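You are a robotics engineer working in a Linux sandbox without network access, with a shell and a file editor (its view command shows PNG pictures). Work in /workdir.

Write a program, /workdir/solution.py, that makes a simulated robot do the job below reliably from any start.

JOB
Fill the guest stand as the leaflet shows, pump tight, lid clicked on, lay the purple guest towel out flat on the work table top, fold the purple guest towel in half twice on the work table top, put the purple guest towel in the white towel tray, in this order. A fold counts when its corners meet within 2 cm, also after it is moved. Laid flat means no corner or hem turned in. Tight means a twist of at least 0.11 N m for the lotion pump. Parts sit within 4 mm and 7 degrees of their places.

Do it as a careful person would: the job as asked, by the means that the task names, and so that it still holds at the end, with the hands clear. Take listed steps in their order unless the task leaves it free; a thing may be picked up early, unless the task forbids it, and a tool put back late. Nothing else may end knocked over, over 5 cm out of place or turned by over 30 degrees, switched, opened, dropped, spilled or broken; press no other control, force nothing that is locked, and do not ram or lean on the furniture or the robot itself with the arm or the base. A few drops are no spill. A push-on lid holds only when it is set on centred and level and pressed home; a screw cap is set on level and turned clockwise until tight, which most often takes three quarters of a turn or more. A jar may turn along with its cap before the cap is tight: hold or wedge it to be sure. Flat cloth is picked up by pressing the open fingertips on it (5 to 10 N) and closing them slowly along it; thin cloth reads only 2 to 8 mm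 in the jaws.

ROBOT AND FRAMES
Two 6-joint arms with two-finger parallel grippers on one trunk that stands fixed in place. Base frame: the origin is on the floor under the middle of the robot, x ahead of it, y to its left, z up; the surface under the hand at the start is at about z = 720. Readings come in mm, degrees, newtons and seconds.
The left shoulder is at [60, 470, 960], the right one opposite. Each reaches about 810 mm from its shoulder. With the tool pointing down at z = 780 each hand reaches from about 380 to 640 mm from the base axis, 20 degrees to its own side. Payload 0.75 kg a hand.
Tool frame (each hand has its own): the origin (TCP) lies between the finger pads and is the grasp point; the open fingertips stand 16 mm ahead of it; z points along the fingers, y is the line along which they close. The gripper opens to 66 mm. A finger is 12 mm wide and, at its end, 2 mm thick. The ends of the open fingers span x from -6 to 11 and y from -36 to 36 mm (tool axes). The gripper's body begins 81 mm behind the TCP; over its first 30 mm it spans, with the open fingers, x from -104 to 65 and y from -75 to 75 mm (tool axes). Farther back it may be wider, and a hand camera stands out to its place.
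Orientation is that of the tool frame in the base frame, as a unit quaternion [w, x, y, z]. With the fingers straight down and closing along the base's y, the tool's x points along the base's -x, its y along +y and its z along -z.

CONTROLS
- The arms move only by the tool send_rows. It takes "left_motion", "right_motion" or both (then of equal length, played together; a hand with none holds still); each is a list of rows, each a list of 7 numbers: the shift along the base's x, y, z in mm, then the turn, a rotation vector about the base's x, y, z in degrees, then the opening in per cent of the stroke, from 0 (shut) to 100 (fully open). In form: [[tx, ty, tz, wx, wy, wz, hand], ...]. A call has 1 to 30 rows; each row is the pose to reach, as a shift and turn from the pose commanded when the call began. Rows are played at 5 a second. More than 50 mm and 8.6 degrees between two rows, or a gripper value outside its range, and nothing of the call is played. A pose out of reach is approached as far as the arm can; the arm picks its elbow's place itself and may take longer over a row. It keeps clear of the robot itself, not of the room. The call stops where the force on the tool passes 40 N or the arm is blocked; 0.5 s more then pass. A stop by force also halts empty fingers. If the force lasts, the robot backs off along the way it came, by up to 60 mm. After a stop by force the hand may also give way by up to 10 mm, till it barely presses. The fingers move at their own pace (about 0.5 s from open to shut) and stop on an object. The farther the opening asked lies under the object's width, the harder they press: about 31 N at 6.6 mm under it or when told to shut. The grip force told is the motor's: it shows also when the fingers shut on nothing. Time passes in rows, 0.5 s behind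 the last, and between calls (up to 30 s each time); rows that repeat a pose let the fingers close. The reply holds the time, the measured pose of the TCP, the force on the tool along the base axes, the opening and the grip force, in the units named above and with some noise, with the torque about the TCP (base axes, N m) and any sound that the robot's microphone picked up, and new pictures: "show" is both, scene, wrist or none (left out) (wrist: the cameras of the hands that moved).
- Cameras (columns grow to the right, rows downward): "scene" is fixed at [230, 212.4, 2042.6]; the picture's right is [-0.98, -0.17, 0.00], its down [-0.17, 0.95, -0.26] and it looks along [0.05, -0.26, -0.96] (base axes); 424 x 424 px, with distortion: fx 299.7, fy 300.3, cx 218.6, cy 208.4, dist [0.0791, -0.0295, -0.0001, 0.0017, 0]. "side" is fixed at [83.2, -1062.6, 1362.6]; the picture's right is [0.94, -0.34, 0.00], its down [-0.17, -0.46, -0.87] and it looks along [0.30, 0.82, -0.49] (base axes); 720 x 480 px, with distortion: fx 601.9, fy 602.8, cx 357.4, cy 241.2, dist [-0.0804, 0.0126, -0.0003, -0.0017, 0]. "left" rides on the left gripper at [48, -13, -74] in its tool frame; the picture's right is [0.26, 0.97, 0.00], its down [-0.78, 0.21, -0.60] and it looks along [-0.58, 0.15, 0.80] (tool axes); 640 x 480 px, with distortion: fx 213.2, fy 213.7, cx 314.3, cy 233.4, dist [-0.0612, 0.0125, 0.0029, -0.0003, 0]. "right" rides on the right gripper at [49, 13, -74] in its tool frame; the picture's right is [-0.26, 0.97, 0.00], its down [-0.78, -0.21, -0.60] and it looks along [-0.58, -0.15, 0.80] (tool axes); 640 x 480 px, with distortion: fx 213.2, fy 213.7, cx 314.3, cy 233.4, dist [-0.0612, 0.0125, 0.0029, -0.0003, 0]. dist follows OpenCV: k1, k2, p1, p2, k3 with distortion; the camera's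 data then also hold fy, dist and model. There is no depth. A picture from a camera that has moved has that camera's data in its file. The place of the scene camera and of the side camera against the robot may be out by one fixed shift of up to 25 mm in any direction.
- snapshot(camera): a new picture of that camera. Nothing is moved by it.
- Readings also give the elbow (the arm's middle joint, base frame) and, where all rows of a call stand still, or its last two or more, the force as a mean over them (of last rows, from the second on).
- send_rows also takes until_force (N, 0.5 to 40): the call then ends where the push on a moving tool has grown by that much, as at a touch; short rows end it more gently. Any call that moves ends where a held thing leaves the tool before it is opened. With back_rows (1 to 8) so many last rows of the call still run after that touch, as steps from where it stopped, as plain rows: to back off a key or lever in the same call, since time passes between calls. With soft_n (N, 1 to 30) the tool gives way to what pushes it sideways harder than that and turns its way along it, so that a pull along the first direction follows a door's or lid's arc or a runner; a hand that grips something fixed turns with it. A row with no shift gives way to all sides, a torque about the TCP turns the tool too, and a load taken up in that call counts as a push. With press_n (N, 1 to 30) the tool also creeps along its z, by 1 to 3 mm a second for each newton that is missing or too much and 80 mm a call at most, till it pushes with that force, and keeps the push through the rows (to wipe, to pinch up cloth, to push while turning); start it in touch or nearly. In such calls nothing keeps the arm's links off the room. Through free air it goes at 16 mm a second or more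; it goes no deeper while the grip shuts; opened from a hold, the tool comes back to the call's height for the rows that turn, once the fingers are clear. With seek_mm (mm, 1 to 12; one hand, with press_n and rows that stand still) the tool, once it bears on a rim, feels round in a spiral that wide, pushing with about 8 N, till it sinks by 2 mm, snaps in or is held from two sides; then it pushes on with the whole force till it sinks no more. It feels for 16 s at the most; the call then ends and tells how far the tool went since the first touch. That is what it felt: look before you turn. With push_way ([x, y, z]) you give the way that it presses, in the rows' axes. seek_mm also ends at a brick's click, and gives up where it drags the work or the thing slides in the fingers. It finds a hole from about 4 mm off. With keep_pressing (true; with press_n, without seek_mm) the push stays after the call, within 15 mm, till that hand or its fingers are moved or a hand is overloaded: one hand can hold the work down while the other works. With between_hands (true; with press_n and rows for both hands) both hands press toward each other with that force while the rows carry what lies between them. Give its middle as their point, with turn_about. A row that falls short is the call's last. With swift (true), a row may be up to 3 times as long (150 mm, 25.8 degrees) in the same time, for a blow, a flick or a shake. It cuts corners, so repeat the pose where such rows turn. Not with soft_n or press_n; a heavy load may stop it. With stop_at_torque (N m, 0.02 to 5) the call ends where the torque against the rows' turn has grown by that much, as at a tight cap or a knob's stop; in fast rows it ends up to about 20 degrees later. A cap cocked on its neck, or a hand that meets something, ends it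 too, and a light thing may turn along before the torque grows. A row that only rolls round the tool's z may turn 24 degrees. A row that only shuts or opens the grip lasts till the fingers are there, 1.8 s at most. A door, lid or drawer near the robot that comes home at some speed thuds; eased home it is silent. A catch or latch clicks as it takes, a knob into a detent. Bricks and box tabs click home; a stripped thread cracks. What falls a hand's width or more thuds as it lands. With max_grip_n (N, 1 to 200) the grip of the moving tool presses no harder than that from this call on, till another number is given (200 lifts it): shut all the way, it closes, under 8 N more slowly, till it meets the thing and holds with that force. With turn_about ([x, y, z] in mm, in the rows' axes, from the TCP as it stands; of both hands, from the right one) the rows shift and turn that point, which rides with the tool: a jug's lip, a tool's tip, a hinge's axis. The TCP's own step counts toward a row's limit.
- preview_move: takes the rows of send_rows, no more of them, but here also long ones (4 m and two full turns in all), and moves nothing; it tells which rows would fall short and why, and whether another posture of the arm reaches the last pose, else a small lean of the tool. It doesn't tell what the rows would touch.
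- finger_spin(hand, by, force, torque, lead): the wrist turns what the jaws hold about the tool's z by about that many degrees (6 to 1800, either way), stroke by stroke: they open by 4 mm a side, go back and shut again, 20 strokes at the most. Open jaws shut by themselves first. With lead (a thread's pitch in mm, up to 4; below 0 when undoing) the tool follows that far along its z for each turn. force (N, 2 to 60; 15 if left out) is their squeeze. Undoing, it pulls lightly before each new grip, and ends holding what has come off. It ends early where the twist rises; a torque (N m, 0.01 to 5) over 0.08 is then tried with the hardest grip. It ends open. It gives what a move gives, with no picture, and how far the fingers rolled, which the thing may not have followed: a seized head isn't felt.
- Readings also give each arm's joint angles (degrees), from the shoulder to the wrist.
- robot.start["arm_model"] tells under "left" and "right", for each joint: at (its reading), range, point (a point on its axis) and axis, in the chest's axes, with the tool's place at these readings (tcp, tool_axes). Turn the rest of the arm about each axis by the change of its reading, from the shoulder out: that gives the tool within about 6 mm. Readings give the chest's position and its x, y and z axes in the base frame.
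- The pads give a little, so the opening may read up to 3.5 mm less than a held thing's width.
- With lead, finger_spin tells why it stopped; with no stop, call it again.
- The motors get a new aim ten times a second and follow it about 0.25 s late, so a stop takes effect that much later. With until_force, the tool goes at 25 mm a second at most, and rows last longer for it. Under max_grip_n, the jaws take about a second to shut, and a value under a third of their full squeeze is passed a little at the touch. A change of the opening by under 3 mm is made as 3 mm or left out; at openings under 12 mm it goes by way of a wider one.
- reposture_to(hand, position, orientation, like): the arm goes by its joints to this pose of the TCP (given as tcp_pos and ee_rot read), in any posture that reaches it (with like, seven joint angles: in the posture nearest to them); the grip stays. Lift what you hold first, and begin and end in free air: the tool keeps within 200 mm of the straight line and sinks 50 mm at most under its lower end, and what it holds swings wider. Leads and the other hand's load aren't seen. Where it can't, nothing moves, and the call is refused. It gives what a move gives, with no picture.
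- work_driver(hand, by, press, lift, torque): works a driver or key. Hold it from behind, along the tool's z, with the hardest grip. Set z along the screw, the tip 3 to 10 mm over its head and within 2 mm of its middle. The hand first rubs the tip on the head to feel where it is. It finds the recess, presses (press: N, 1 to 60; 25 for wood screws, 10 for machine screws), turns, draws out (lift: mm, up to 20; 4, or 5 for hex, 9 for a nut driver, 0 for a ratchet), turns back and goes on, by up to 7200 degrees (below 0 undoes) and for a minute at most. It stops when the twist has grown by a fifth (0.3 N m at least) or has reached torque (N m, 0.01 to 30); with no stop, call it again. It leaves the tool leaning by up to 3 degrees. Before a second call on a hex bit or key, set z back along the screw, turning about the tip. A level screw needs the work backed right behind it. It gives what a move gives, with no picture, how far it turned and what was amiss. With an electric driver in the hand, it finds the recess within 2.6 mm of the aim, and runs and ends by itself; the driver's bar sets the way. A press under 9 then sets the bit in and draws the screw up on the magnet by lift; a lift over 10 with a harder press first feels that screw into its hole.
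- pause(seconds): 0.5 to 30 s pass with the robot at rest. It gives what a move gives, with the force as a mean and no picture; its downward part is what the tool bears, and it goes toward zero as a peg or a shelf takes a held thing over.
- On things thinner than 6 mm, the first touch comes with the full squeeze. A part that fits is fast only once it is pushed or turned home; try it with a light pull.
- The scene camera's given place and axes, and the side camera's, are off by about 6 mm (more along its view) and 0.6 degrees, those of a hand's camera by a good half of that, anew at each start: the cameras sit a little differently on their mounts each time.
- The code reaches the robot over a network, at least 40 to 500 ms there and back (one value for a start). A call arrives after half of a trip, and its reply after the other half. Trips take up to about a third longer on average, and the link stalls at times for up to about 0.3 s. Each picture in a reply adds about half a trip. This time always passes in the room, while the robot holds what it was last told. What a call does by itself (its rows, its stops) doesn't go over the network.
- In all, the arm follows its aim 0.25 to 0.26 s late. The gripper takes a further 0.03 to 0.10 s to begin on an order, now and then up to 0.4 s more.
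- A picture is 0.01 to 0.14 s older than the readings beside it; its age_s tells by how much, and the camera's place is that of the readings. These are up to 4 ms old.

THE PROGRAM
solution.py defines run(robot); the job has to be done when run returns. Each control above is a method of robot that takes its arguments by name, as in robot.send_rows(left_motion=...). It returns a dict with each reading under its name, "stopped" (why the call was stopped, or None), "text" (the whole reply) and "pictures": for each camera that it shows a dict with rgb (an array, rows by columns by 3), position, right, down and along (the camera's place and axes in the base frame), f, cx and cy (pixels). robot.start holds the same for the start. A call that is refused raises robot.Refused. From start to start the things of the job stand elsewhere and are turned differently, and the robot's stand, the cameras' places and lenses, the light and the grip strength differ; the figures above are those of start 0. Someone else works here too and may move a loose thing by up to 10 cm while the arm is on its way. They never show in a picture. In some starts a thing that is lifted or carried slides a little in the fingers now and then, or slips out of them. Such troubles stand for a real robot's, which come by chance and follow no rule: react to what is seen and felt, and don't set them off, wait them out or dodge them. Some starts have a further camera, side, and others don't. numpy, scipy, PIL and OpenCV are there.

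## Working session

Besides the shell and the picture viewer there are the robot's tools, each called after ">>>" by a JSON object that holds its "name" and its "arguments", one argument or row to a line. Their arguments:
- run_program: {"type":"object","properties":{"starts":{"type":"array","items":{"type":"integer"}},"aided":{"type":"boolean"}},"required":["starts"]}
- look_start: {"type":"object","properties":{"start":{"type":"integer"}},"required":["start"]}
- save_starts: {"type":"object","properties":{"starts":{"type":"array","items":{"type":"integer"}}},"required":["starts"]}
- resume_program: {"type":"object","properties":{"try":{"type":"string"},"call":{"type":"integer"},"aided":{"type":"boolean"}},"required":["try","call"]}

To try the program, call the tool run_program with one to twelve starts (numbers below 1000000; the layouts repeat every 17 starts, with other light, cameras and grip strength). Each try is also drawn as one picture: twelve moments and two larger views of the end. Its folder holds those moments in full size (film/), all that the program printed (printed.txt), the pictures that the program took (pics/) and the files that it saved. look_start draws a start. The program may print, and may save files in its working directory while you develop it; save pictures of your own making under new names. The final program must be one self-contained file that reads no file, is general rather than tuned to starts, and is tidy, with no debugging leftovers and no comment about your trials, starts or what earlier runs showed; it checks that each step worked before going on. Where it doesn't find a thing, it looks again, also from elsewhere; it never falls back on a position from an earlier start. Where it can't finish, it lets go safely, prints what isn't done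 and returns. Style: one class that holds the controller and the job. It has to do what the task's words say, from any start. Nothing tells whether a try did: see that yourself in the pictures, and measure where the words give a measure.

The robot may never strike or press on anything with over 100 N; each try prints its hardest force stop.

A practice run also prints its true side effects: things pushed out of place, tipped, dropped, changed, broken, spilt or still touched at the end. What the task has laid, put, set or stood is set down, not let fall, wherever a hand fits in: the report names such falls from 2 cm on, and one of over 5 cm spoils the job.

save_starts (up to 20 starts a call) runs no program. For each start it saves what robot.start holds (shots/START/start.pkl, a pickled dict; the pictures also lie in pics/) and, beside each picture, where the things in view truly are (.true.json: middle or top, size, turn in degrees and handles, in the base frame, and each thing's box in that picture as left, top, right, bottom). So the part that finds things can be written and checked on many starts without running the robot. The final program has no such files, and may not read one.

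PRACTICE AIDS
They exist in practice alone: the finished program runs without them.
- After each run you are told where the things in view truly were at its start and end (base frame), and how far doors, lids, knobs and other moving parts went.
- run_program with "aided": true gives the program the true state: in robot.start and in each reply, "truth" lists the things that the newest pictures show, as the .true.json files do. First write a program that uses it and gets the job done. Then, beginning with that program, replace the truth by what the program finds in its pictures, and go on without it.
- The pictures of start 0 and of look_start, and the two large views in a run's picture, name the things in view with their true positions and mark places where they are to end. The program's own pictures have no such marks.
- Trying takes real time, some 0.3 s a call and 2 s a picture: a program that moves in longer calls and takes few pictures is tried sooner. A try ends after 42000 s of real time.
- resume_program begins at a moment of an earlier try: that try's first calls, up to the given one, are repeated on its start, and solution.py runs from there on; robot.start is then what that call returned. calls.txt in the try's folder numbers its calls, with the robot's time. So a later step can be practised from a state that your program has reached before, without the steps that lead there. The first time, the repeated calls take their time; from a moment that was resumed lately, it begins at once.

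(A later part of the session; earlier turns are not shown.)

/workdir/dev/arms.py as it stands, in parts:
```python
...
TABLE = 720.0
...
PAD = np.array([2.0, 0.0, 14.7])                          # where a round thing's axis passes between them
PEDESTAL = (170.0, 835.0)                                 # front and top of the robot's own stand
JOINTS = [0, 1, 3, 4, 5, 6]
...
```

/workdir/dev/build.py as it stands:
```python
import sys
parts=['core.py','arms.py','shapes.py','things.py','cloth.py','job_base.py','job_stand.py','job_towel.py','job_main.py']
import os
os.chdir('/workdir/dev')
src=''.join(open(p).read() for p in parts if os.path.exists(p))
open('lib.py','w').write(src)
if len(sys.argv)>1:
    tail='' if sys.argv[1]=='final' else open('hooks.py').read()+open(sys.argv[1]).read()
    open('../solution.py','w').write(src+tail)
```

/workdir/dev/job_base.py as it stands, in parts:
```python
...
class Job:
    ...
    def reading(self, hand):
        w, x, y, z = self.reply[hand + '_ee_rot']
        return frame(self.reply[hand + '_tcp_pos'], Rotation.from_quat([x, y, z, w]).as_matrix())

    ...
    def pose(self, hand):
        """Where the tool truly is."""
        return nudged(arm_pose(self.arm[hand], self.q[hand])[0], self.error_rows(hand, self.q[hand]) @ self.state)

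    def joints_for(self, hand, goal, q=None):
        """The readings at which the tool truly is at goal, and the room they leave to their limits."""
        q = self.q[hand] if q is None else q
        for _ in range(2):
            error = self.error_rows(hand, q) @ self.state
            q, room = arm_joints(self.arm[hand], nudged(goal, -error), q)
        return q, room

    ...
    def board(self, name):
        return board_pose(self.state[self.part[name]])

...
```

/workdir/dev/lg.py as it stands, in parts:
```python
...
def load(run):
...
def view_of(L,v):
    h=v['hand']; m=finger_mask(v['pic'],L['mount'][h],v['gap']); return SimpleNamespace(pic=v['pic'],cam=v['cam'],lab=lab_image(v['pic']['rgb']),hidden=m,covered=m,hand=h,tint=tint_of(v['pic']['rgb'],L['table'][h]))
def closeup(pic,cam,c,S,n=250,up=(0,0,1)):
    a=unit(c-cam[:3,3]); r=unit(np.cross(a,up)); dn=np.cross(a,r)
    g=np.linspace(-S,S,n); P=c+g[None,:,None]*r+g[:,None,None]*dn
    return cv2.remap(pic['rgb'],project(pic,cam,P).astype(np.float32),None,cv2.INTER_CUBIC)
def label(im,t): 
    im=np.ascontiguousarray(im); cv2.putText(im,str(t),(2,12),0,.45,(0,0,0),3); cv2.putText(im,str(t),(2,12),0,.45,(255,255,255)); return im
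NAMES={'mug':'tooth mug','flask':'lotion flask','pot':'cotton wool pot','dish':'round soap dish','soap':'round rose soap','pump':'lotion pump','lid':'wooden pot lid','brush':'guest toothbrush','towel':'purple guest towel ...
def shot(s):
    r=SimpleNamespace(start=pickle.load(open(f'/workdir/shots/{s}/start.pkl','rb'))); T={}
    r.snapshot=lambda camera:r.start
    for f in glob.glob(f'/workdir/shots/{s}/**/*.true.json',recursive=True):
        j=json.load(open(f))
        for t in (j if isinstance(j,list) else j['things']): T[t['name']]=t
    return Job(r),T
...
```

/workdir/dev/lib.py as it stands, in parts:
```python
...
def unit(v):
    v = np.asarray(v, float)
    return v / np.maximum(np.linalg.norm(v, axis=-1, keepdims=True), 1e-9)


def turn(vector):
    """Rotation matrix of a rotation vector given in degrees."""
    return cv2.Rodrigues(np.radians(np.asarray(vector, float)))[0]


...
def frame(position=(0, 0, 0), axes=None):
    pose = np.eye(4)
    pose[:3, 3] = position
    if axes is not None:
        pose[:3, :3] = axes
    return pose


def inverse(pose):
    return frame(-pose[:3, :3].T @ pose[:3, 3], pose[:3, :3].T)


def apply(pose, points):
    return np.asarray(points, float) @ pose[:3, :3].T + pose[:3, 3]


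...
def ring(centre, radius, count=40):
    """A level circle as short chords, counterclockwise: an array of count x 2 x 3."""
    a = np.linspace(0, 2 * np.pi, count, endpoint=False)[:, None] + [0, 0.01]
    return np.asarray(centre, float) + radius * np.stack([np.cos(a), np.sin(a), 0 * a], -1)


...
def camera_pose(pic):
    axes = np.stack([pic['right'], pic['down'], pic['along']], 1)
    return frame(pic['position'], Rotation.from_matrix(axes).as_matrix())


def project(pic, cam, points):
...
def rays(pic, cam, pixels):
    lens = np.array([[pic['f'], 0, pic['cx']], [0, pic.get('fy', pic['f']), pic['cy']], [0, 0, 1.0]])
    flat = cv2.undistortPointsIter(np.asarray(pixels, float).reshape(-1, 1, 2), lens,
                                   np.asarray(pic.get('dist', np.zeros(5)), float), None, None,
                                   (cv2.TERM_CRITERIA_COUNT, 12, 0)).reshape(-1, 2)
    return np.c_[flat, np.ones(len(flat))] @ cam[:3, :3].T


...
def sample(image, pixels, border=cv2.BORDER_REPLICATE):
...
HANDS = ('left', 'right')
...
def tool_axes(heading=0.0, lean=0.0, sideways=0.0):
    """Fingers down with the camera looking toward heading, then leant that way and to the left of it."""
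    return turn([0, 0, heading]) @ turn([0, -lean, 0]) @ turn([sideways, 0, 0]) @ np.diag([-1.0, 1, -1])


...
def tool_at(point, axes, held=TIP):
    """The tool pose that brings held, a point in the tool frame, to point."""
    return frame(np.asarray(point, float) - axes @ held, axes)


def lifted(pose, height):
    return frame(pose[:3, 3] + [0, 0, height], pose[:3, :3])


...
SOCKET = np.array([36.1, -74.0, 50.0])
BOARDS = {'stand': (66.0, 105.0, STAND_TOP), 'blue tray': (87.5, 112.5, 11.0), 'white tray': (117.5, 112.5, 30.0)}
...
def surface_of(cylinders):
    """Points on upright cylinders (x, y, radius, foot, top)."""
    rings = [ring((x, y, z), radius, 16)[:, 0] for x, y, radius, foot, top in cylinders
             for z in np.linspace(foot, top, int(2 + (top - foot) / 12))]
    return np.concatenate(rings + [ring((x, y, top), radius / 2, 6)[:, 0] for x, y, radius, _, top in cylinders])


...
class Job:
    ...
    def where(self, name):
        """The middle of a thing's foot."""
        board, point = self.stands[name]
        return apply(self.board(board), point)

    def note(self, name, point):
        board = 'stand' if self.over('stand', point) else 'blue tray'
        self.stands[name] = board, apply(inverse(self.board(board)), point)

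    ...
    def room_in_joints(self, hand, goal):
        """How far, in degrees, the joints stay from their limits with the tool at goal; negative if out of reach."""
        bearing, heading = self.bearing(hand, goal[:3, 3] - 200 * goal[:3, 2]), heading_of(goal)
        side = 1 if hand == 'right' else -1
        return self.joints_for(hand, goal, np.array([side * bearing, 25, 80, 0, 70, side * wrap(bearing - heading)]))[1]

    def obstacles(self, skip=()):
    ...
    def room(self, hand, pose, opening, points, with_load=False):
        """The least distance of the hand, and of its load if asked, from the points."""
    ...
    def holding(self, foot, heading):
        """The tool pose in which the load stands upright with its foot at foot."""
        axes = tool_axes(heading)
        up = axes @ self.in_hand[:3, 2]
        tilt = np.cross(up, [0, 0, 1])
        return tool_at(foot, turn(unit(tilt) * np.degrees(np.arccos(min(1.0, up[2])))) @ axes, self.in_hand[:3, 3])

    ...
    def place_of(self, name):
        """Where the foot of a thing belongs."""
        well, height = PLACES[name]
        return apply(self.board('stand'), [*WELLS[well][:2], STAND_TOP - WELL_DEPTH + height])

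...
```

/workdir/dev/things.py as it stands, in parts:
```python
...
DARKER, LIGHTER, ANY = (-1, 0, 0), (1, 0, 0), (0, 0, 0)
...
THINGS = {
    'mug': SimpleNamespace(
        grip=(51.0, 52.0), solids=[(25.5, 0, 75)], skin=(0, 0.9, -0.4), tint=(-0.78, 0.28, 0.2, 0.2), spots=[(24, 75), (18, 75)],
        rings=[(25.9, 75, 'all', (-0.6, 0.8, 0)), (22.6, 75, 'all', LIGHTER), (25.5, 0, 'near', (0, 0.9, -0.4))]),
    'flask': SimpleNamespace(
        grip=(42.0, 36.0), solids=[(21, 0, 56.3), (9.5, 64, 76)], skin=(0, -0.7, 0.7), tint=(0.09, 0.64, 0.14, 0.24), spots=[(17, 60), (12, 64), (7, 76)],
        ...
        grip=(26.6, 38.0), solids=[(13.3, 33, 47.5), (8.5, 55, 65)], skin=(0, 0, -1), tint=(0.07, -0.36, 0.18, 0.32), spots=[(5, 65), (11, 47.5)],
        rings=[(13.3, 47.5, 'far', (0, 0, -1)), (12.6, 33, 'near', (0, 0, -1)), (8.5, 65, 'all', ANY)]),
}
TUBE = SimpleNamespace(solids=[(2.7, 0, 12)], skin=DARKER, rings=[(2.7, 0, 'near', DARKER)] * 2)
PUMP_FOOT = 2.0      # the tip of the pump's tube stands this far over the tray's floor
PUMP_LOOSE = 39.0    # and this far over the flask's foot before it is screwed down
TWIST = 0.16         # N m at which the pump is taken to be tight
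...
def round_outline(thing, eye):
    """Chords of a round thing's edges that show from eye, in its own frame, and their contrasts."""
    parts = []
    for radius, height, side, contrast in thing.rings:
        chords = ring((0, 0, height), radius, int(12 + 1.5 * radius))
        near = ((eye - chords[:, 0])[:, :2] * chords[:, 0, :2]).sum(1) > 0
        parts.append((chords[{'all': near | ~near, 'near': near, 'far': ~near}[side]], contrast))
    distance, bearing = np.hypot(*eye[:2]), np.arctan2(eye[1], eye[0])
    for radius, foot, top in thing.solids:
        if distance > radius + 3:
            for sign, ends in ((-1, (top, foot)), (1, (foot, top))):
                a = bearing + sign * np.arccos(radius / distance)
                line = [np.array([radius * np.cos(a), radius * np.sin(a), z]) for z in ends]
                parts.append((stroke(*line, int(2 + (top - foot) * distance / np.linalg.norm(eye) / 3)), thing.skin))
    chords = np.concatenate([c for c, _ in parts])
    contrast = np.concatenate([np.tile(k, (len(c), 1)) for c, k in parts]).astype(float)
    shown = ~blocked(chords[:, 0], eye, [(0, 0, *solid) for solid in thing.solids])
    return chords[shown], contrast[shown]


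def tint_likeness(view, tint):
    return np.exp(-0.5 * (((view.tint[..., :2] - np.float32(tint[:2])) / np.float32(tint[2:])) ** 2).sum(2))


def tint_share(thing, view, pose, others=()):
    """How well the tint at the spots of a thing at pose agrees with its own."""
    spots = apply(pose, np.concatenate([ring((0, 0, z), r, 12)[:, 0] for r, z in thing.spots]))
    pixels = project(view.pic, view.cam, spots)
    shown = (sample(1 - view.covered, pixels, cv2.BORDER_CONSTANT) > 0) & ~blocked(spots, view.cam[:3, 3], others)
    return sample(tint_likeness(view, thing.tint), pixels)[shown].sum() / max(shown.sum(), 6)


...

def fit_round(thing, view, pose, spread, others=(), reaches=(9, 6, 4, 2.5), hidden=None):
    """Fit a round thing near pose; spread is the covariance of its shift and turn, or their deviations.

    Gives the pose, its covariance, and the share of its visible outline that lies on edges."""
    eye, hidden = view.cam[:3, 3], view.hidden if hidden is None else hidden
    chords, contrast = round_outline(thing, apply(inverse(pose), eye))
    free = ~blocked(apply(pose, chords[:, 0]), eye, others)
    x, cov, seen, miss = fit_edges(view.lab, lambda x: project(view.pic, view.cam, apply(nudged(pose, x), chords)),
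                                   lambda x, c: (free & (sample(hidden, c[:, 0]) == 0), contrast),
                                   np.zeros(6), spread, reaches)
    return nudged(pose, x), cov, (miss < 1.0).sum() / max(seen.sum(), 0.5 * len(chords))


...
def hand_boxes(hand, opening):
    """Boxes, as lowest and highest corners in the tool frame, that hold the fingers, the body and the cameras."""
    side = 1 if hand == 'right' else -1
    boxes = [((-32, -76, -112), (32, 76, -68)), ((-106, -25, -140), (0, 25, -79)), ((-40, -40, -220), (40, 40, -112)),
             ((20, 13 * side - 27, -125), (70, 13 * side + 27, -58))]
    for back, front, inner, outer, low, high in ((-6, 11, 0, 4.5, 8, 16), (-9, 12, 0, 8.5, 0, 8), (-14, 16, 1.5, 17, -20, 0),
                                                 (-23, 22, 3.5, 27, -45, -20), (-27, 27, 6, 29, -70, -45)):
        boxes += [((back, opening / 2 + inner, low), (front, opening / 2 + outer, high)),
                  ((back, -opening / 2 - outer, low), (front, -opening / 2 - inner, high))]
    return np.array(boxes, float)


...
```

View /workdir/v/b.png

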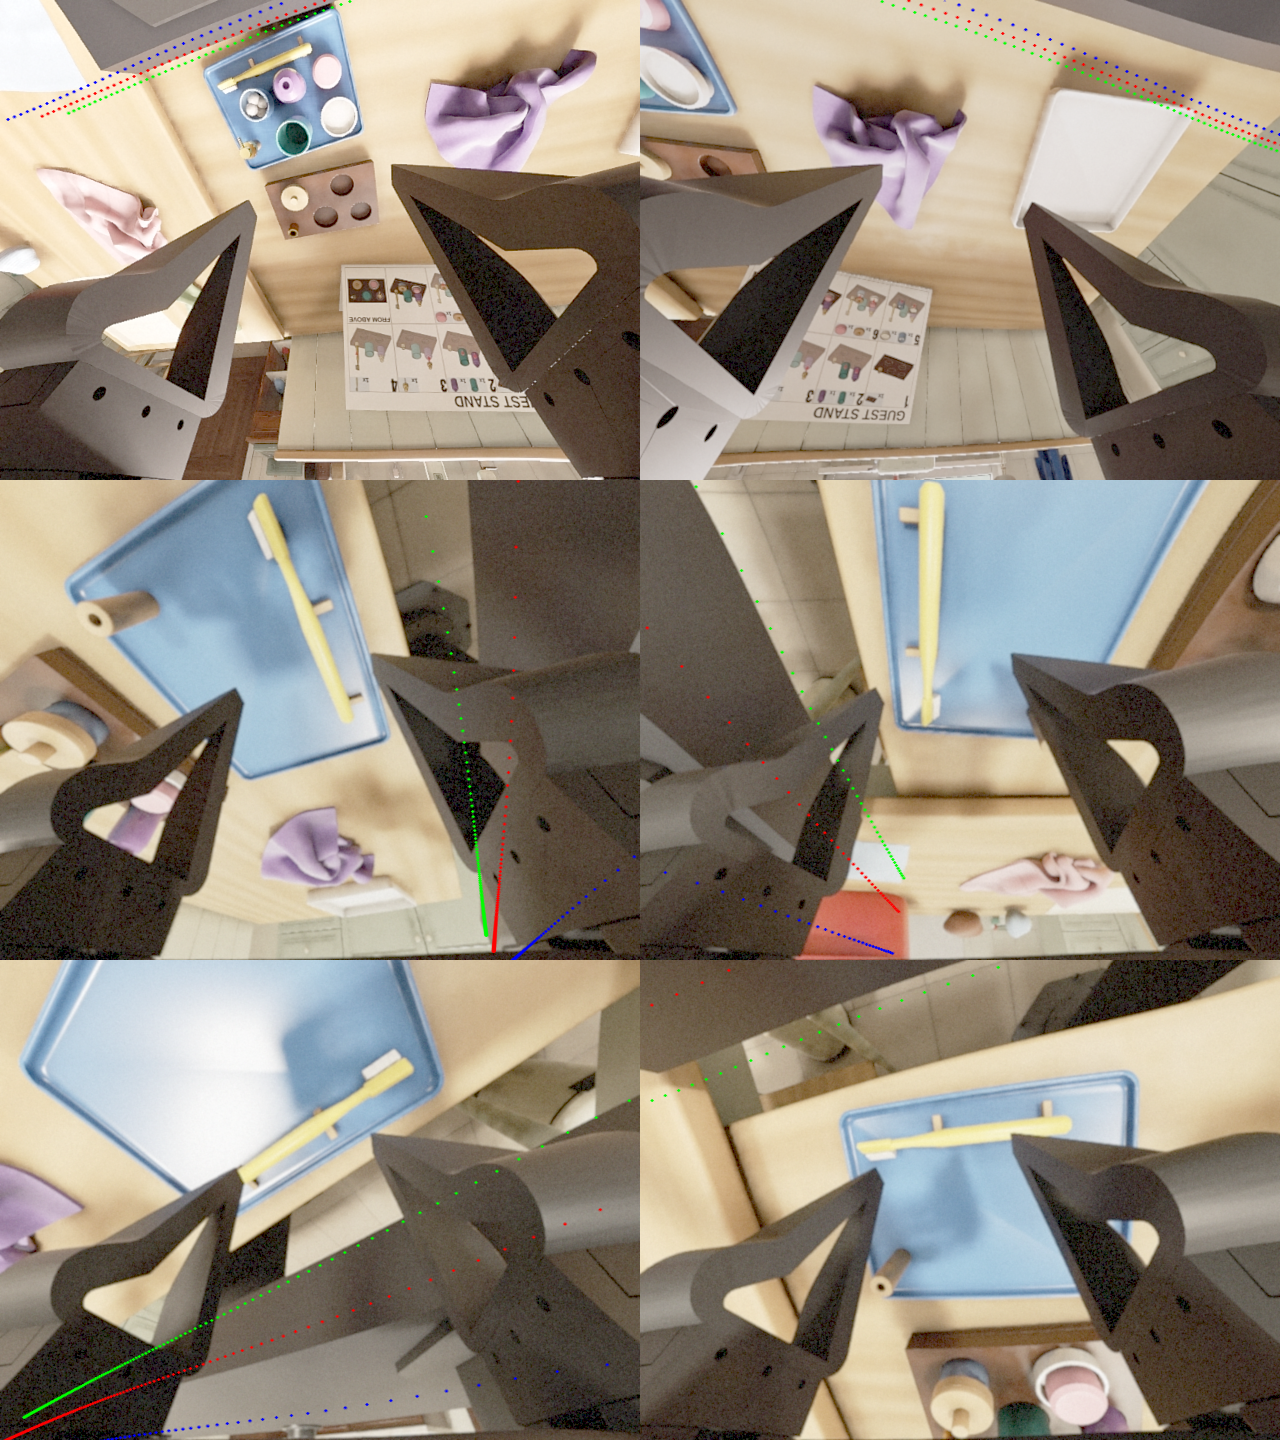

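```bash
cd /workdir/dev; cat > t36.py <<'E'
from lg import *
L=load('018_start0'); V=L['views'][-6:]
J,T=shot(4); P=J.robot.start['pictures']
S=[(P['right'],J.pose('right')@J.mount['right']),(P['left'],J.pose('left')@J.mount['left'])]+[(v['pic'],v['cam']) for v in V[2:]]+[(P['scene'],camera_pose(P['scene']))]
def tri(obs):
    A=[];b=[]
    for k,px in obs:
        p,cam=S[k]
        for d in rays(p,cam,px):
            n=unit([d[2],-d[0]]); A.append(n); b.append(n@cam[[0,2],3]); print(k,cam[[0,2],3],'slope dx/dz %.2f'%(d[0]/d[2]), 'x at z=800,835,870', [round(cam[0,3]+d[0]/d[2]*(z-cam[2,3])) for z in (800,835,870)])
    x=np.linalg.lstsq(np.array(A),np.array(b),rcond=None)[0]; print(x,np.array(A)@x-b)
tri([(2,[(470,20),(478,165)]),(3,[(52,2),(165,228)]),(4,[(287,305),(380,252)]),(5,[(0,108),(285,0)]),(1,[(640,70),(430,18)])])
tri([(4,[(210,400),(440,335)]),(6,[((1452-900)/3+100,243/3),((1320-900)/3+100,678/3)]),(1,[(640,45),(480,0)])])
E
python3 t36.py
```

```text
2 [236.83 885.23] slope dx/dz 0.58 x at z=800,835,870 [187, 208, 228]
2 [236.83 885.23] slope dx/dz 0.56 x at z=800,835,870 [189, 209, 228]
3 [274.7  885.75] slope dx/dz 0.87 x at z=800,835,870 [200, 230, 261]
3 [274.7  885.75] slope dx/dz 0.90 x at z=800,835,870 [197, 229, 260]
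4 [295.36 882.85] slope dx/dz 0.98 x at z=800,835,870 [214, 249, 283]
4 [295.36 882.85] slope dx/dz 0.97 x at z=800,835,870 [215, 249, 283]
5 [264.82 896.2 ] slope dx/dz 0.83 x at z=800,835,870 [185, 214, 243]
5 [264.82 896.2 ] slope dx/dz 0.79 x at z=800,835,870 [189, 217, 244]
1 [ 244.12 1073.72] slope dx/dz 0.38 x at z=800,835,870 [140, 154, 167]
1 [ 244.12 1073.72] slope dx/dz 0.29 x at z=800,835,870 [165, 175, 185]
[132.72 722.79] [  8.05  10.89  -0.39  -3.9    4.31   4.77  -9.68  -3.59 -20.24   9.81]
4 [295.36 882.85] slope dx/dz 1.96 x at z=800,835,870 [133, 202, 270]
4 [295.36 882.85] slope dx/dz 2.35 x at z=800,835,870 [101, 183, 265]
6 [ 151.7 1997.1] slope dx/dz -0.05 x at z=800,835,870 [206, 205, 203]
6 [ 151.7 1997.1] slope dx/dz -0.05 x at z=800,835,870 [209, 207, 205]
1 [ 244.12 1073.72] slope dx/dz 0.43 x at z=800,835,870 [127, 142, 157]
1 [ 244.12 1073.72] slope dx/dz 0.38 x at z=800,835,870 [141, 154, 168]
[184.   845.49] [ 17.32   9.28  20.2   22.46 -34.47 -23.96]
```

```bash
cd /workdir/dev; ls ../runs/018_start0 ../runs/018_start0/film; cat > t37.py <<'E'
from lg import *
ims=[]
for s in (0,4,3,13):
  J,T=shot(s); P=J.robot.start['pictures']; p=P['side']; cam=camera_pose(p)
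  for h in HANDS:
    c=apply(J.reading(h),[0,0,-70]); px=project(p,cam,c)
    if 0<px[0]<720 and 0<px[1]<480:
        im=closeup(p,cam,c,150,400); ims.append(label((255*(im/255.)**.5).astype(np.uint8),f'{s} {h} {cam[:3,3].round()}'))
Image.fromarray(np.hstack(ims[:4])).save('../v/b.png'); print(len(ims))
print(J.arm['right']['range'], J.arm['right']['points'],J.arm['right']['axes'],J.arm['right']['tool'])
E
python3 t37.py
```

```text
../runs/018_start0:
calls.txt
film
film.png
log.pkl
log.txt
pics
printed.txt
solution.py

../runs/018_start0/film:
00_0s.png
01_25s.png
02_53s.png
03_72s.png
04_99s.png
05_133s.png
06_171s.png
07_214s.png
08_268s.png
09_316s.png
10_394s.png
11_475s.png
8
[[-175.  175.]
 [-104.   70.]
 [   2.  178.]
 [-175.  175.]
 [-105.  126.]
 [-175.  175.]] [[  60.2 -470.1  911.9]
 [  60.2 -470.1  960. ]
 [  29.8 -471.3 1264.3]
 [ 219.9 -463.8 1202.6]
 [ 314.9 -460.  1171.7]
 [ 313.4 -460.3 1067. ]] [[ 0.    0.    1.  ]
 [-0.04  1.    0.  ]
 [-0.04  1.    0.  ]
 [ 0.95  0.04 -0.31]
 [-0.04  1.   -0.  ]
 [-0.01 -0.   -1.  ]] [[  -1.      0.     -0.01  312.1 ]
 [   0.      1.     -0.   -460.5 ]
 [   0.01   -0.     -1.    972.  ]
 [   0.      0.      0.      1.  ]]
```

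View /workdir/v/b.png

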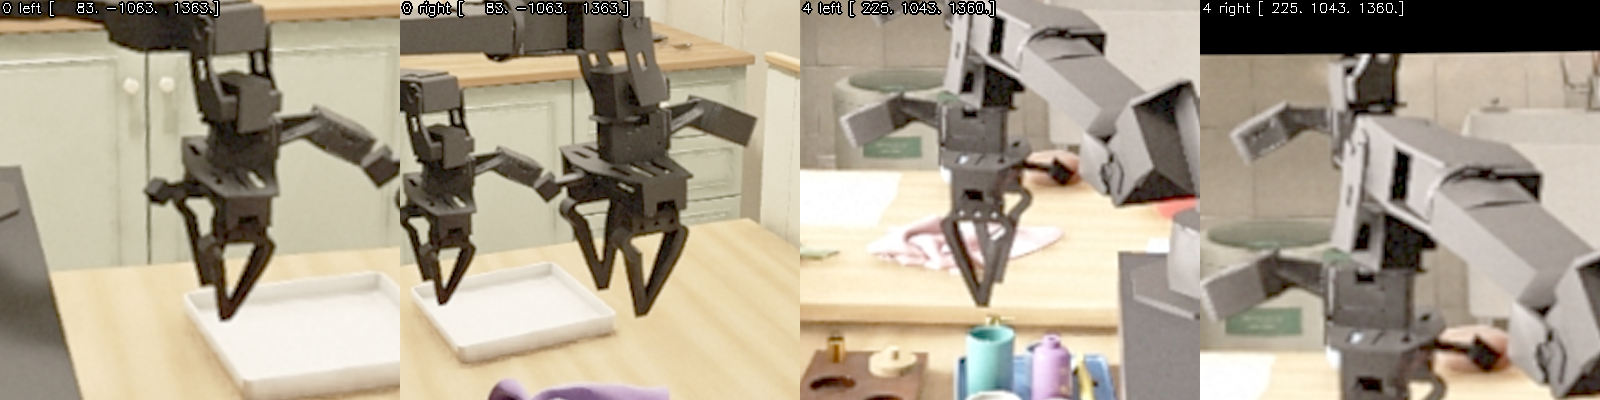

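```bash
cd /workdir/dev; cat > t38.py <<'E'
from lg import *
L=load('018_start0'); V=L['views'][-6:]
ims=[]
for v in (V[0],V[2],V[3],V[4],V[5]):
    B=v['boards']['blue tray']
    y,x=np.meshgrid(np.arange(80,-110,-1/7),np.arange(-38,-72,-1/5))
    im=cv2.remap(v['pic']['rgb'],project(v['pic'],v['cam'],apply(B,np.stack([x,y,16+0*x],-1))).astype(np.float32),None,cv2.INTER_CUBIC)
    for k in range(80,-110,-10): cv2.line(im,((80-k)*7,0),((80-k)*7,8),(255,0,0)); cv2.putText(im,str(k),((80-k)*7-8,22),0,.4,(255,0,0))
    ims.append(label(im,apply(inverse(B),v['cam'][:3,3]).round()))
Image.fromarray(np.vstack(ims)).save('../v/b.png')
E
python3 t38.py
```

```text
(no output)
```

View /workdir/v/b.png

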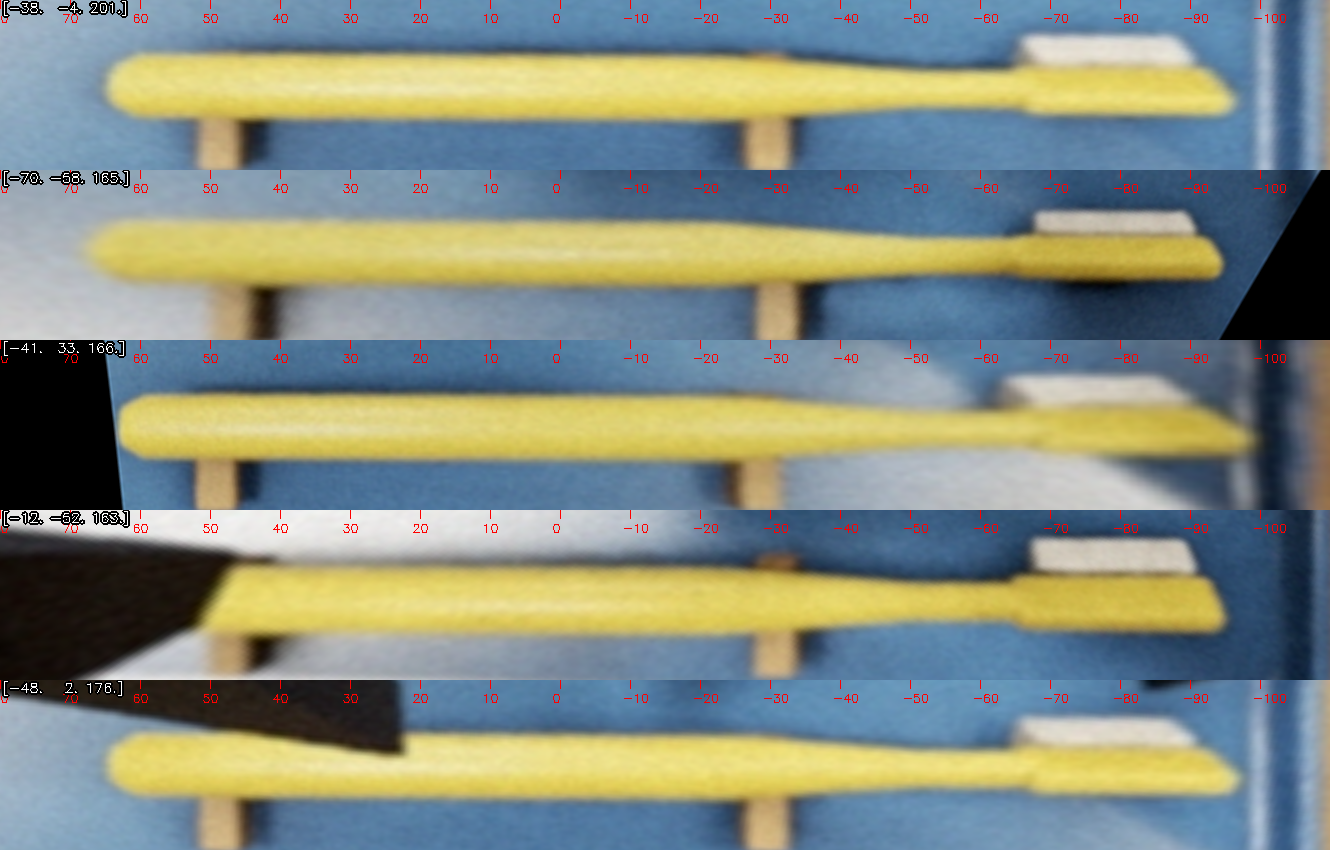

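```bash
cd /workdir/dev
python3 - <<'E'
import re
s=open('things.py').read()
s=s.replace("""(8.5, 65, 'all', ANY)]),
}""","""(8.5, 65, 'all', ANY)]),
    'brush': SimpleNamespace(
        grip=(12.0, 57.0), solids=[(6, 6, 87), (3.6, 115, 126)], skin=(-0.2, 0.3, -0.9), tint=(-0.06, -0.36, 0.14, 0.24),
        spots=[(2, 15), (2, 40), (2, 80)], rings=[], dome=6.0),
}""")
s=s.replace("""    chords = np.concatenate([c for c, _ in parts])
    contrast = np.concatenate([np.tile(k, (len(c), 1)) for c, k in parts]).astype(float)
    shown""","""    if hasattr(thing, 'dome'):
        toward = unit(eye - [0, 0, thing.dome])
        side = unit(np.cross([0, 0, 1], toward))
        facing = frame([0, 0, thing.dome], np.c_[side, np.cross(toward, side), toward])
        parts.append((apply(facing, ring((0, 0, 0), thing.dome, 24)[13:]), thing.skin))
    chords = np.concatenate([c for c, _ in parts])
    contrast = np.concatenate([np.tile(k, (len(c), 1)) for c, k in parts]).astype(float)
    shown""")
s=s.replace("""    boxes = [((-32, -76, -112), (32, 76, -68)), ((-106, -25, -140), (0, 25, -79)), ((-40, -40, -220), (40, 40, -112)),
             ((20, 13 * side - 27, -125), (70, 13 * side + 27, -58))]""","""    boxes = [((-32, -76, -112), (32, 76, -79)), ((-106, -25, -140), (0, 25, -79)), ((-40, -40, -220), (40, 40, -112)),
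             ((25, 13 * side - 17, -110), (67, 13 * side + 17, -60))]""")
s=s.replace("(-27, 27, 6, 29, -70, -45)):","(-27, 27, 6, 29, -66, -45), (-27, 27, 0, 42, -80, -66)):")
s=s.replace("""def fit_round(""","""def brush_guesses(view, level):
    \"\"\"The likeliest pose of the lying brush at that level, with its head either way.\"\"\"
    cell = 2.5
    x, y = np.meshgrid(np.arange(150, 700, cell), np.arange(-680, -100, cell), indexing='ij')
    pixels = project(view.pic, view.cam, np.stack([x, y, level + 0 * x], -1))
    votes = sample((tint_likeness(view, THINGS['brush'].tint) - 0.4) * (1 - view.hidden), pixels, cv2.BORDER_CONSTANT)
    u, v = np.meshgrid(*[np.arange(-36, 37) * cell] * 2, indexing='ij')
    found = []
    for yaw in range(0, 180, 4):
        c, s = np.cos(np.radians(yaw)), np.sin(np.radians(yaw))
        out = np.maximum(np.abs(c * u + s * v) - 77, np.abs(c * v - s * u) - 5)
        kernel = np.where(out < 0, 1.0, np.where((out > 3) & (out < 10), -0.6, 0)).astype(np.float32)
        score = cv2.filter2D(votes, -1, kernel, borderType=cv2.BORDER_CONSTANT)
        best = np.unravel_index(score.argmax(), score.shape)
        found.append((score[best], x[best], y[best], yaw))
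    _, x, y, yaw = max(found)
    return [frame([x, y, level], turn([0, 0, yaw + back]) @ turn([0, 90, 0])) @ frame([0, 0, -77]) for back in (0, 180)]


def fit_round(""")
open('things.py','w').write(s)
s=open('arms.py').read()
s=s.replace("PEDESTAL = (170.0, 835.0)","PEDESTAL = (180.0, 833.0)")
open('arms.py','w').write(s)
E
python3 build.py; cat > t39.py <<'E'
from lg import *
ims=[]
for run in ('018_start0','018_start6'):
    L=load(run); V=L['views'][-6:]; pose=None
    for v in V:
        w=view_of(L,v); B=v['boards']['blue tray']
        G=brush_guesses(w,TABLE+15)
        F=[fit_round(THINGS['brush'],w,g,[4,4,3,4,4,4]) for g in G]
        print([round(f[2],2) for f in F],[round(tint_share(THINGS['brush'],w,f[0]),2) for f in F],end=' ')
        b=max(F,key=lambda f:f[2])
        if pose is None: pose,cov,sh=b
        else: pose,cov,sh=fit_round(THINGS['brush'],w,pose,cov+np.diag([.3,.3,.3,.2,.2,.2])**2)
        p=inverse(B)@pose; print(round(sh,2),p[:3,3],p[:3,2]*57.3,np.sqrt(np.diag(cov)))
E
python3 t39.py
```

```text
[np.float64(0.33), np.float64(1.0)] [np.float64(0.71), np.float64(0.49)] 1.0 [-54.79  63.25  18.07] [ -0.06 -57.23   2.77] [0.19 0.94 2.54 2.84 3.97 0.3 ]
[np.float64(0.54), np.float64(0.99)] [np.float64(0.7), np.float64(0.61)] 0.99 [-54.65  62.75  20.  ] [ -0.46 -57.3   -0.04] [0.25 0.38 0.92 0.82 3.96 0.19]
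[np.float64(0.44), np.float64(1.0)] [np.float64(0.69), np.float64(0.7)] 1.0 [-54.53  62.87  19.37] [ -0.44 -57.3    0.01] [0.19 0.48 0.77 0.84 3.7  0.14]
[np.float64(0.44), np.float64(0.87)] [np.float64(0.77), np.float64(0.53)] 1.0 [-54.7   62.65  19.78] [ -0.37 -57.3   -0.07] [0.11 0.35 0.71 0.77 3.7  0.11]
[np.float64(0.43), np.float64(0.96)] [np.float64(0.89), np.float64(0.79)] 1.0 [-54.65  62.64  19.8 ] [ -0.25 -57.3   -0.26] [0.22 0.46 0.69 0.72 3.7  0.17]
[np.float64(0.39), np.float64(1.0)] [np.float64(0.76), np.float64(0.67)] 1.0 [-54.65  62.6   19.82] [ -0.39 -57.3   -0.27] [0.13 0.32 0.7  0.71 3.69 0.11]
[np.float64(0.4), np.float64(1.0)] [np.float64(0.6), np.float64(0.52)] 1.0 [-54.9   63.39  17.92] [ -0.15 -57.27   1.83] [0.27 0.85 2.58 2.83 3.98 0.28]
[np.float64(0.48), np.float64(1.0)] [np.float64(0.66), np.float64(0.72)] 1.0 [-54.77  62.8   19.95] [ -0.37 -57.3    0.07] [0.21 0.41 0.9  0.73 3.99 0.18]
[np.float64(0.53), np.float64(1.0)] [np.float64(0.58), np.float64(0.83)] 1.0 [-54.68  62.73  19.42] [ -0.36 -57.3    0.22] [0.16 0.5  0.73 0.73 3.88 0.14]
[np.float64(0.38), np.float64(0.84)] [np.float64(0.77), np.float64(0.67)] 1.0 [-54.81  62.63  19.66] [ -0.36 -57.3    0.22] [0.11 0.41 0.7  0.63 3.88 0.1 ]
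[np.float64(0.36), np.float64(0.98)] [np.float64(0.82), np.float64(0.78)] 1.0 [-54.63  62.54  19.56] [ -0.25 -57.3    0.19] [0.22 0.5  0.67 0.56 3.88 0.17]
[np.float64(0.4), np.float64(1.0)] [np.float64(0.72), np.float64(0.66)] 1.0 [-54.66  62.71  19.73] [ -0.3  -57.3    0.17] [0.12 0.35 0.69 0.56 3.88 0.12]
```

```bash
cd /workdir/dev; cat > t40.py <<'E'
from lg import *
np.set_printoptions(precision=0)
def setup(s):
    J,T=shot(s)
    for b in BOARDS:
        if NAMES[b] in T: t=T[NAMES[b]]; J.state[J.part[b]]=[*t['centre'][:2],t['yaw']+90]; J.known.add(b)
    for n in('pot','dish','soap'): J.note(n,[*T[NAMES[n]]['centre'][:2],725])
    J.note('holder',[*T[NAMES['pump']]['centre'][:2],725]); J.note('socket',apply(J.board('stand'),SOCKET*[1,1,0]))
    for n in('mug','flask','pump'): J.note(n,J.place_of(n))
    J.note('lid',apply(J.board('blue tray'),[45,0,5]))
    t=T[NAMES['brush']]; B=frame([*t['centre'][:2],740],turn([0,0,t['yaw']-90])@turn([0,90,0]))@frame([0,0,-77])
    return J,B
if __name__=='__main__':
  for s in (4,13,0,10,16,2):
    J,B=setup(s); P=J.obstacles()
    for beta in (20,30):
        axis=B[:3,2]; left=unit(np.cross([0,0,1],axis)); A=np.c_[axis,left,np.cross(axis,left)]
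        R=[]
        for roll in range(-10,41,10):
            g=tool_at(apply(B,[0,0,57]),A@turn([roll,0,0])@tool_axes(0,-beta),[3,0,4])
            R.append((round(min(J.room('right',lifted(g,u),24,P) for u in(0,15,30))),round(J.room_in_joints('right',g))))
        print(s,beta,'pick',R)
        J.in_hand=inverse(g)@B; foot=apply(J.board('stand'),SOCKET-[0,0,40]); R=[]
        for h in range(-60,91,30):
            p=J.holding(foot,h); q=J.joints_for('right',J.holding(foot,h)@frame(),np.array([0,25,80,0,70,0.]))[0]
            R.append((h,round(J.room('right',p,26,J.obstacles(['socket']))),q[[1,3,4,5]].round().astype(int).tolist()))
        print('   place',R)
E
python3 t40.py
```

```text
4 20 pick [(-13, 25), (-16, 18), (-15, 12), (-17, 7), (-24, 4), (-23, 3)]
   place [(-60, -12, [45, -84, 71, 153]), (-30, -8, [39, -126, 64, 171]), (0, 5, [38, 1, -67, 0]), (30, 5, [39, 129, 64, -172]), (60, 24, [44, 86, 70, -154]), (90, 29, [54, 60, 89, -143])]
4 30 pick [(-15, 26), (-13, 21), (-16, 16), (-14, 11), (-22, 9), (-30, 9)]
   place [(-60, -14, [39, -79, 61, 147]), (-30, -6, [33, -122, 50, 164]), (0, 7, [31, 2, -49, 0]), (30, 17, [33, 125, 50, -165]), (60, 24, [39, 81, 60, -147]), (90, 30, [49, 55, 81, -140])]
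13 20 pick [(-12, 29), (-14, 23), (-16, 18), (-16, 13), (-25, 11), (-27, 10)]
   place [(-60, -12, [42, -100, 65, 159]), (-30, -8, [39, -148, 64, 176]), (0, 5, [38, -22, -65, 2]), (30, 5, [41, 108, 64, -163]), (60, 24, [49, 73, 77, -147]), (90, 29, [61, 53, 100, -140])]
13 30 pick [(-12, 32), (-16, 27), (-16, 23), (-16, 19), (-26, 17), (-27, 17)]
   place [(-60, -14, [37, -95, 54, 151]), (-30, -6, [32, -146, 48, 171]), (0, 7, [32, -23, -48, 6]), (30, 17, [36, 103, 52, -155]), (60, 24, [44, 68, 69, -141]), (90, 30, [55, 47, 92, -139])]
0 20 pick [(-10, 32), (-8, 26), (-10, 19), (-15, 14), (-17, 9), (-21, 7)]
   place [(-60, -12, [49, -84, 70, 145]), (-30, -8, [42, -126, 58, 164]), (0, 5, [39, 1, -59, 0]), (30, 5, [41, 128, 58, -165]), (60, 24, [48, 86, 69, -146]), (90, 29, [61, 61, 92, -135])]
0 30 pick [(-9, 32), (-8, 26), (-10, 20), (-16, 15), (-19, 12), (-28, 10)]
   place [(-60, -14, [44, -77, 61, 138]), (-30, -6, [36, -120, 45, 156]), (0, 7, [34, 1, -42, -1]), (30, 17, [36, 122, 45, -157]), (60, 24, [44, 79, 60, -139]), (90, 30, [56, 55, 85, -133])]
10 20 pick [(-12, 44), (-7, 39), (-4, 32), (-1, 26), (5, 21), (9, 18)]
   place [(-60, -13, [58, -82, 69, 130]), (-30, -7, [48, -122, 50, 152]), (0, 5, [45, 1, -45, -1]), (30, 6, [48, 124, 50, -153]), (60, 24, [58, 83, 68, -131]), (90, 29, [88, 67, 103, -106])]
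10 30 pick [(-10, 41), (-9, 40), (-9, 34), (-4, 28), (1, 24), (4, 21)]
   place [(-60, -14, [54, -73, 63, 123]), (-30, -7, [44, -111, 39, 141]), (0, 7, [41, 2, -29, -1]), (30, 17, [44, 113, 38, -142]), (60, 24, [54, 74, 61, -124]), (90, 30, [76, 56, 96, -112])]
16 20 pick [(-12, 44), (-7, 40), (-4, 34), (-1, 28), (5, 23), (9, 20)]
   place [(-60, -12, [57, -78, 74, 133]), (-30, -8, [46, -115, 55, 153]), (0, 5, [42, 11, -50, -4]), (30, 5, [44, 135, 52, -162]), (60, 24, [52, 90, 64, -140]), (90, 29, [67, 66, 90, -125])]
16 30 pick [(-10, 41), (-9, 40), (-9, 34), (-4, 28), (1, 24), (4, 21)]
   place [(-60, -14, [53, -70, 67, 127]), (-30, -6, [42, -106, 44, 142]), (0, 7, [38, 14, -34, -7]), (30, 17, [40, 127, 38, -153]), (60, 24, [48, 81, 56, -132]), (90, 30, [62, 58, 84, -123])]
2 20 pick [(-10, 34), (-8, 28), (-7, 21), (-16, 16), (-16, 11), (-24, 9)]
   place [(-60, -12, [47, -91, 66, 148]), (-30, -8, [41, -136, 58, 168]), (0, 5, [40, -9, -58, 2]), (30, 5, [42, 118, 59, -161]), (60, 24, [51, 80, 73, -143]), (90, 29, [65, 59, 97, -133])]
2 30 pick [(-9, 36), (-8, 30), (-8, 24), (-16, 20), (-16, 16), (-31, 14)]
   place [(-60, -14, [42, -84, 57, 140]), (-30, -6, [36, -130, 44, 160]), (0, 7, [34, -11, -41, 4]), (30, 17, [37, 112, 47, -152]), (60, 24, [46, 73, 65, -137]), (90, 30, [59, 52, 90, -132])]
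```

```bash
cd /workdir/dev; cat > t41.py <<'E'
from t40 import *
for s in (4,5,13,15,0,1,10):
    J,B=setup(s); J.stands.pop('lid'); pot=J.stands.pop('pot'); P=J.obstacles()
    for beta,S in ((0,50),(15,54),(22,54),(30,54)):
        axis=B[:3,2]; left=unit(np.cross([0,0,1],axis)); A=np.c_[axis,left,np.cross(axis,left)]
        R=[]
        for roll in range(-35,11,5):
            g=tool_at(apply(B,[0,0,S]),A@turn([roll,0,0])@tool_axes(0,-beta),[3,0,5])
            f=lambda P:round(min(J.room('right',lifted(g,u),22,P) for u in(0,15,30)))
            pp=lambda p:surface_of([(*p[:2],23,725,765)])
            R.append('%d:%d/%d/%d'%(roll,f(P),f(pp(apply(J.board('blue tray'),pot[1]))),f(pp(apply(J.board('blue tray'),[52,14,0])))))
        print(s,beta,*R)
E
python3 t41.py
```

```text
4 0 -35:14/3/1 -30:13/4/10 -25:9/5/17 -20:6/5/25 -15:3/5/32 -10:-2/5/38 -5:-6/5/41 0:-9/6/44 5:-14/6/46 10:-15/8/49
4 15 -35:17/-9/1 -30:13/-8/9 -25:5/-6/17 -20:2/-8/26 -15:-3/-8/33 -10:-8/-7/38 -5:-12/-6/41 0:-16/-4/44 5:-15/-2/47 10:-15/0/50
4 22 -35:8/-9/1 -30:8/-9/10 -25:0/-10/18 -20:-6/-9/26 -15:-11/-9/34 -10:-13/-9/38 -5:-13/-6/41 0:-16/-6/44 5:-14/-5/47 10:-15/-4/50
4 30 -35:-6/-9/3 -30:-3/-10/12 -25:0/-10/20 -20:-6/-11/28 -15:-13/-9/31 -10:-15/-9/34 -5:-12/-9/36 0:-15/-11/38 5:-16/-10/36 10:-16/-8/34
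5 0 -35:15/3/0 -30:23/4/10 -25:19/5/17 -20:12/5/25 -15:6/5/32 -10:0/5/38 -5:-5/5/42 0:-9/6/44 5:-14/7/46 10:-15/9/49
5 15 -35:20/-8/2 -30:18/-9/9 -25:10/-7/17 -20:2/-7/26 -15:-4/-7/34 -10:-9/-6/38 -5:-13/-5/42 0:-14/-5/44 5:-16/-4/47 10:-14/-1/50
5 22 -35:8/-10/3 -30:10/-9/10 -25:5/-8/18 -20:0/-9/27 -15:-6/-9/34 -10:-11/-11/38 -5:-16/-8/42 0:-13/-6/44 5:-16/-4/47 10:-16/-2/50
5 30 -35:-7/-9/4 -30:-4/-9/12 -25:-1/-9/20 -20:-2/-11/28 -15:-8/-9/31 -10:-12/-9/34 -5:-16/-8/36 0:-16/-9/38 5:-13/-8/36 10:-16/-7/34
13 0 -35:15/3/0 -30:23/4/10 -25:19/5/17 -20:12/5/25 -15:6/5/32 -10:0/5/38 -5:-5/5/42 0:-9/6/44 5:-14/7/46 10:-15/9/49
13 15 -35:20/-8/2 -30:18/-9/9 -25:10/-7/17 -20:2/-7/26 -15:-4/-7/34 -10:-9/-6/38 -5:-13/-5/42 0:-14/-5/44 5:-16/-4/47 10:-14/-1/50
13 22 -35:8/-10/3 -30:10/-9/10 -25:5/-8/18 -20:0/-9/27 -15:-6/-9/34 -10:-11/-11/38 -5:-16/-8/42 0:-13/-6/44 5:-16/-4/47 10:-16/-2/50
13 30 -35:-7/-9/4 -30:-4/-9/12 -25:-1/-9/20 -20:-2/-11/28 -15:-8/-9/31 -10:-12/-9/34 -5:-16/-8/36 0:-16/-9/38 5:-13/-8/36 10:-16/-7/34
15 0 -35:15/3/0 -30:23/5/10 -25:19/5/17 -20:12/5/25 -15:6/5/32 -10:0/5/38 -5:-5/5/41 0:-9/6/44 5:-15/8/46 10:-15/9/49
15 15 -35:21/-9/2 -30:17/-8/8 -25:10/-8/17 -20:3/-7/26 -15:-3/-6/33 -10:-8/-6/38 -5:-13/-5/41 0:-16/-4/44 5:-15/-4/47 10:-15/-1/50
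15 22 -35:9/-11/3 -30:10/-9/9 -25:3/-8/18 -20:-3/-8/27 -15:-6/-9/34 -10:-10/-10/38 -5:-14/-9/41 0:-15/-7/44 5:-14/-5/47 10:-14/-3/50
15 30 -35:-6/-9/4 -30:-3/-9/11 -25:0/-9/19 -20:-3/-10/28 -15:-10/-9/31 -10:-13/-9/34 -5:-14/-9/36 0:-15/-9/38 5:-15/-8/36 10:-14/-7/34
0 0 -35:15/4/0 -30:22/5/10 -25:23/6/17 -20:24/6/25 -15:25/6/32 -10:23/6/38 -5:14/6/42 0:7/6/44 5:0/8/47 10:-9/10/49
0 15 -35:21/-8/1 -30:22/-7/8 -25:24/-7/17 -20:26/-7/26 -15:27/-6/34 -10:20/-4/39 -5:12/-4/42 0:5/-3/44 5:-3/-2/47 10:-10/-1/50
0 22 -35:9/-11/2 -30:11/-9/9 -25:13/-9/18 -20:16/-7/26 -15:20/-9/34 -10:18/-9/39 -5:11/-8/42 0:4/-7/44 5:-3/-5/47 10:-10/-3/50
0 30 -35:-6/-9/5 -30:-3/-9/11 -25:0/-9/20 -20:3/-9/28 -15:8/-10/31 -10:14/-9/34 -5:9/-9/36 0:4/-7/38 5:-3/-6/36 10:-10/-5/34
1 0 -35:15/3/0 -30:23/4/10 -25:24/5/17 -20:25/5/25 -15:26/5/32 -10:27/5/38 -5:27/5/42 0:19/6/44 5:11/7/46 10:1/9/49
1 15 -35:20/-8/2 -30:22/-9/9 -25:23/-7/17 -20:26/-7/26 -15:30/-7/34 -10:34/-6/38 -5:26/-5/42 0:19/-5/44 5:11/-4/47 10:1/-1/50
1 22 -35:8/-10/3 -30:10/-9/10 -25:12/-8/18 -20:15/-9/27 -15:19/-9/34 -10:26/-11/38 -5:25/-8/42 0:19/-6/44 5:11/-4/47 10:1/-2/50
1 30 -35:-7/-9/4 -30:-4/-9/12 -25:-1/-9/20 -20:3/-11/28 -15:8/-9/31 -10:14/-9/34 -5:21/-8/36 0:19/-9/38 5:11/-8/36 10:1/-7/34
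10 0 -35:15/3/0 -30:23/4/10 -25:24/5/17 -20:25/5/25 -15:26/5/32 -10:27/5/38 -5:29/5/42 0:30/6/44 5:31/7/46 10:31/9/49
10 15 -35:20/-8/2 -30:22/-9/9 -25:23/-7/17 -20:26/-7/26 -15:30/-7/34 -10:36/-6/38 -5:36/-5/42 0:36/-5/44 5:37/-4/47 10:37/-1/50
10 22 -35:8/-10/3 -30:10/-9/10 -25:12/-8/18 -20:15/-9/27 -15:19/-9/34 -10:26/-11/38 -5:33/-8/42 0:37/-6/44 5:38/-4/47 10:38/-2/50
10 30 -35:-7/-9/4 -30:-4/-9/12 -25:-1/-9/20 -20:3/-11/28 -15:8/-9/31 -10:14/-9/34 -5:21/-8/36 0:29/-9/38 5:36/-8/36 10:34/-7/34
```

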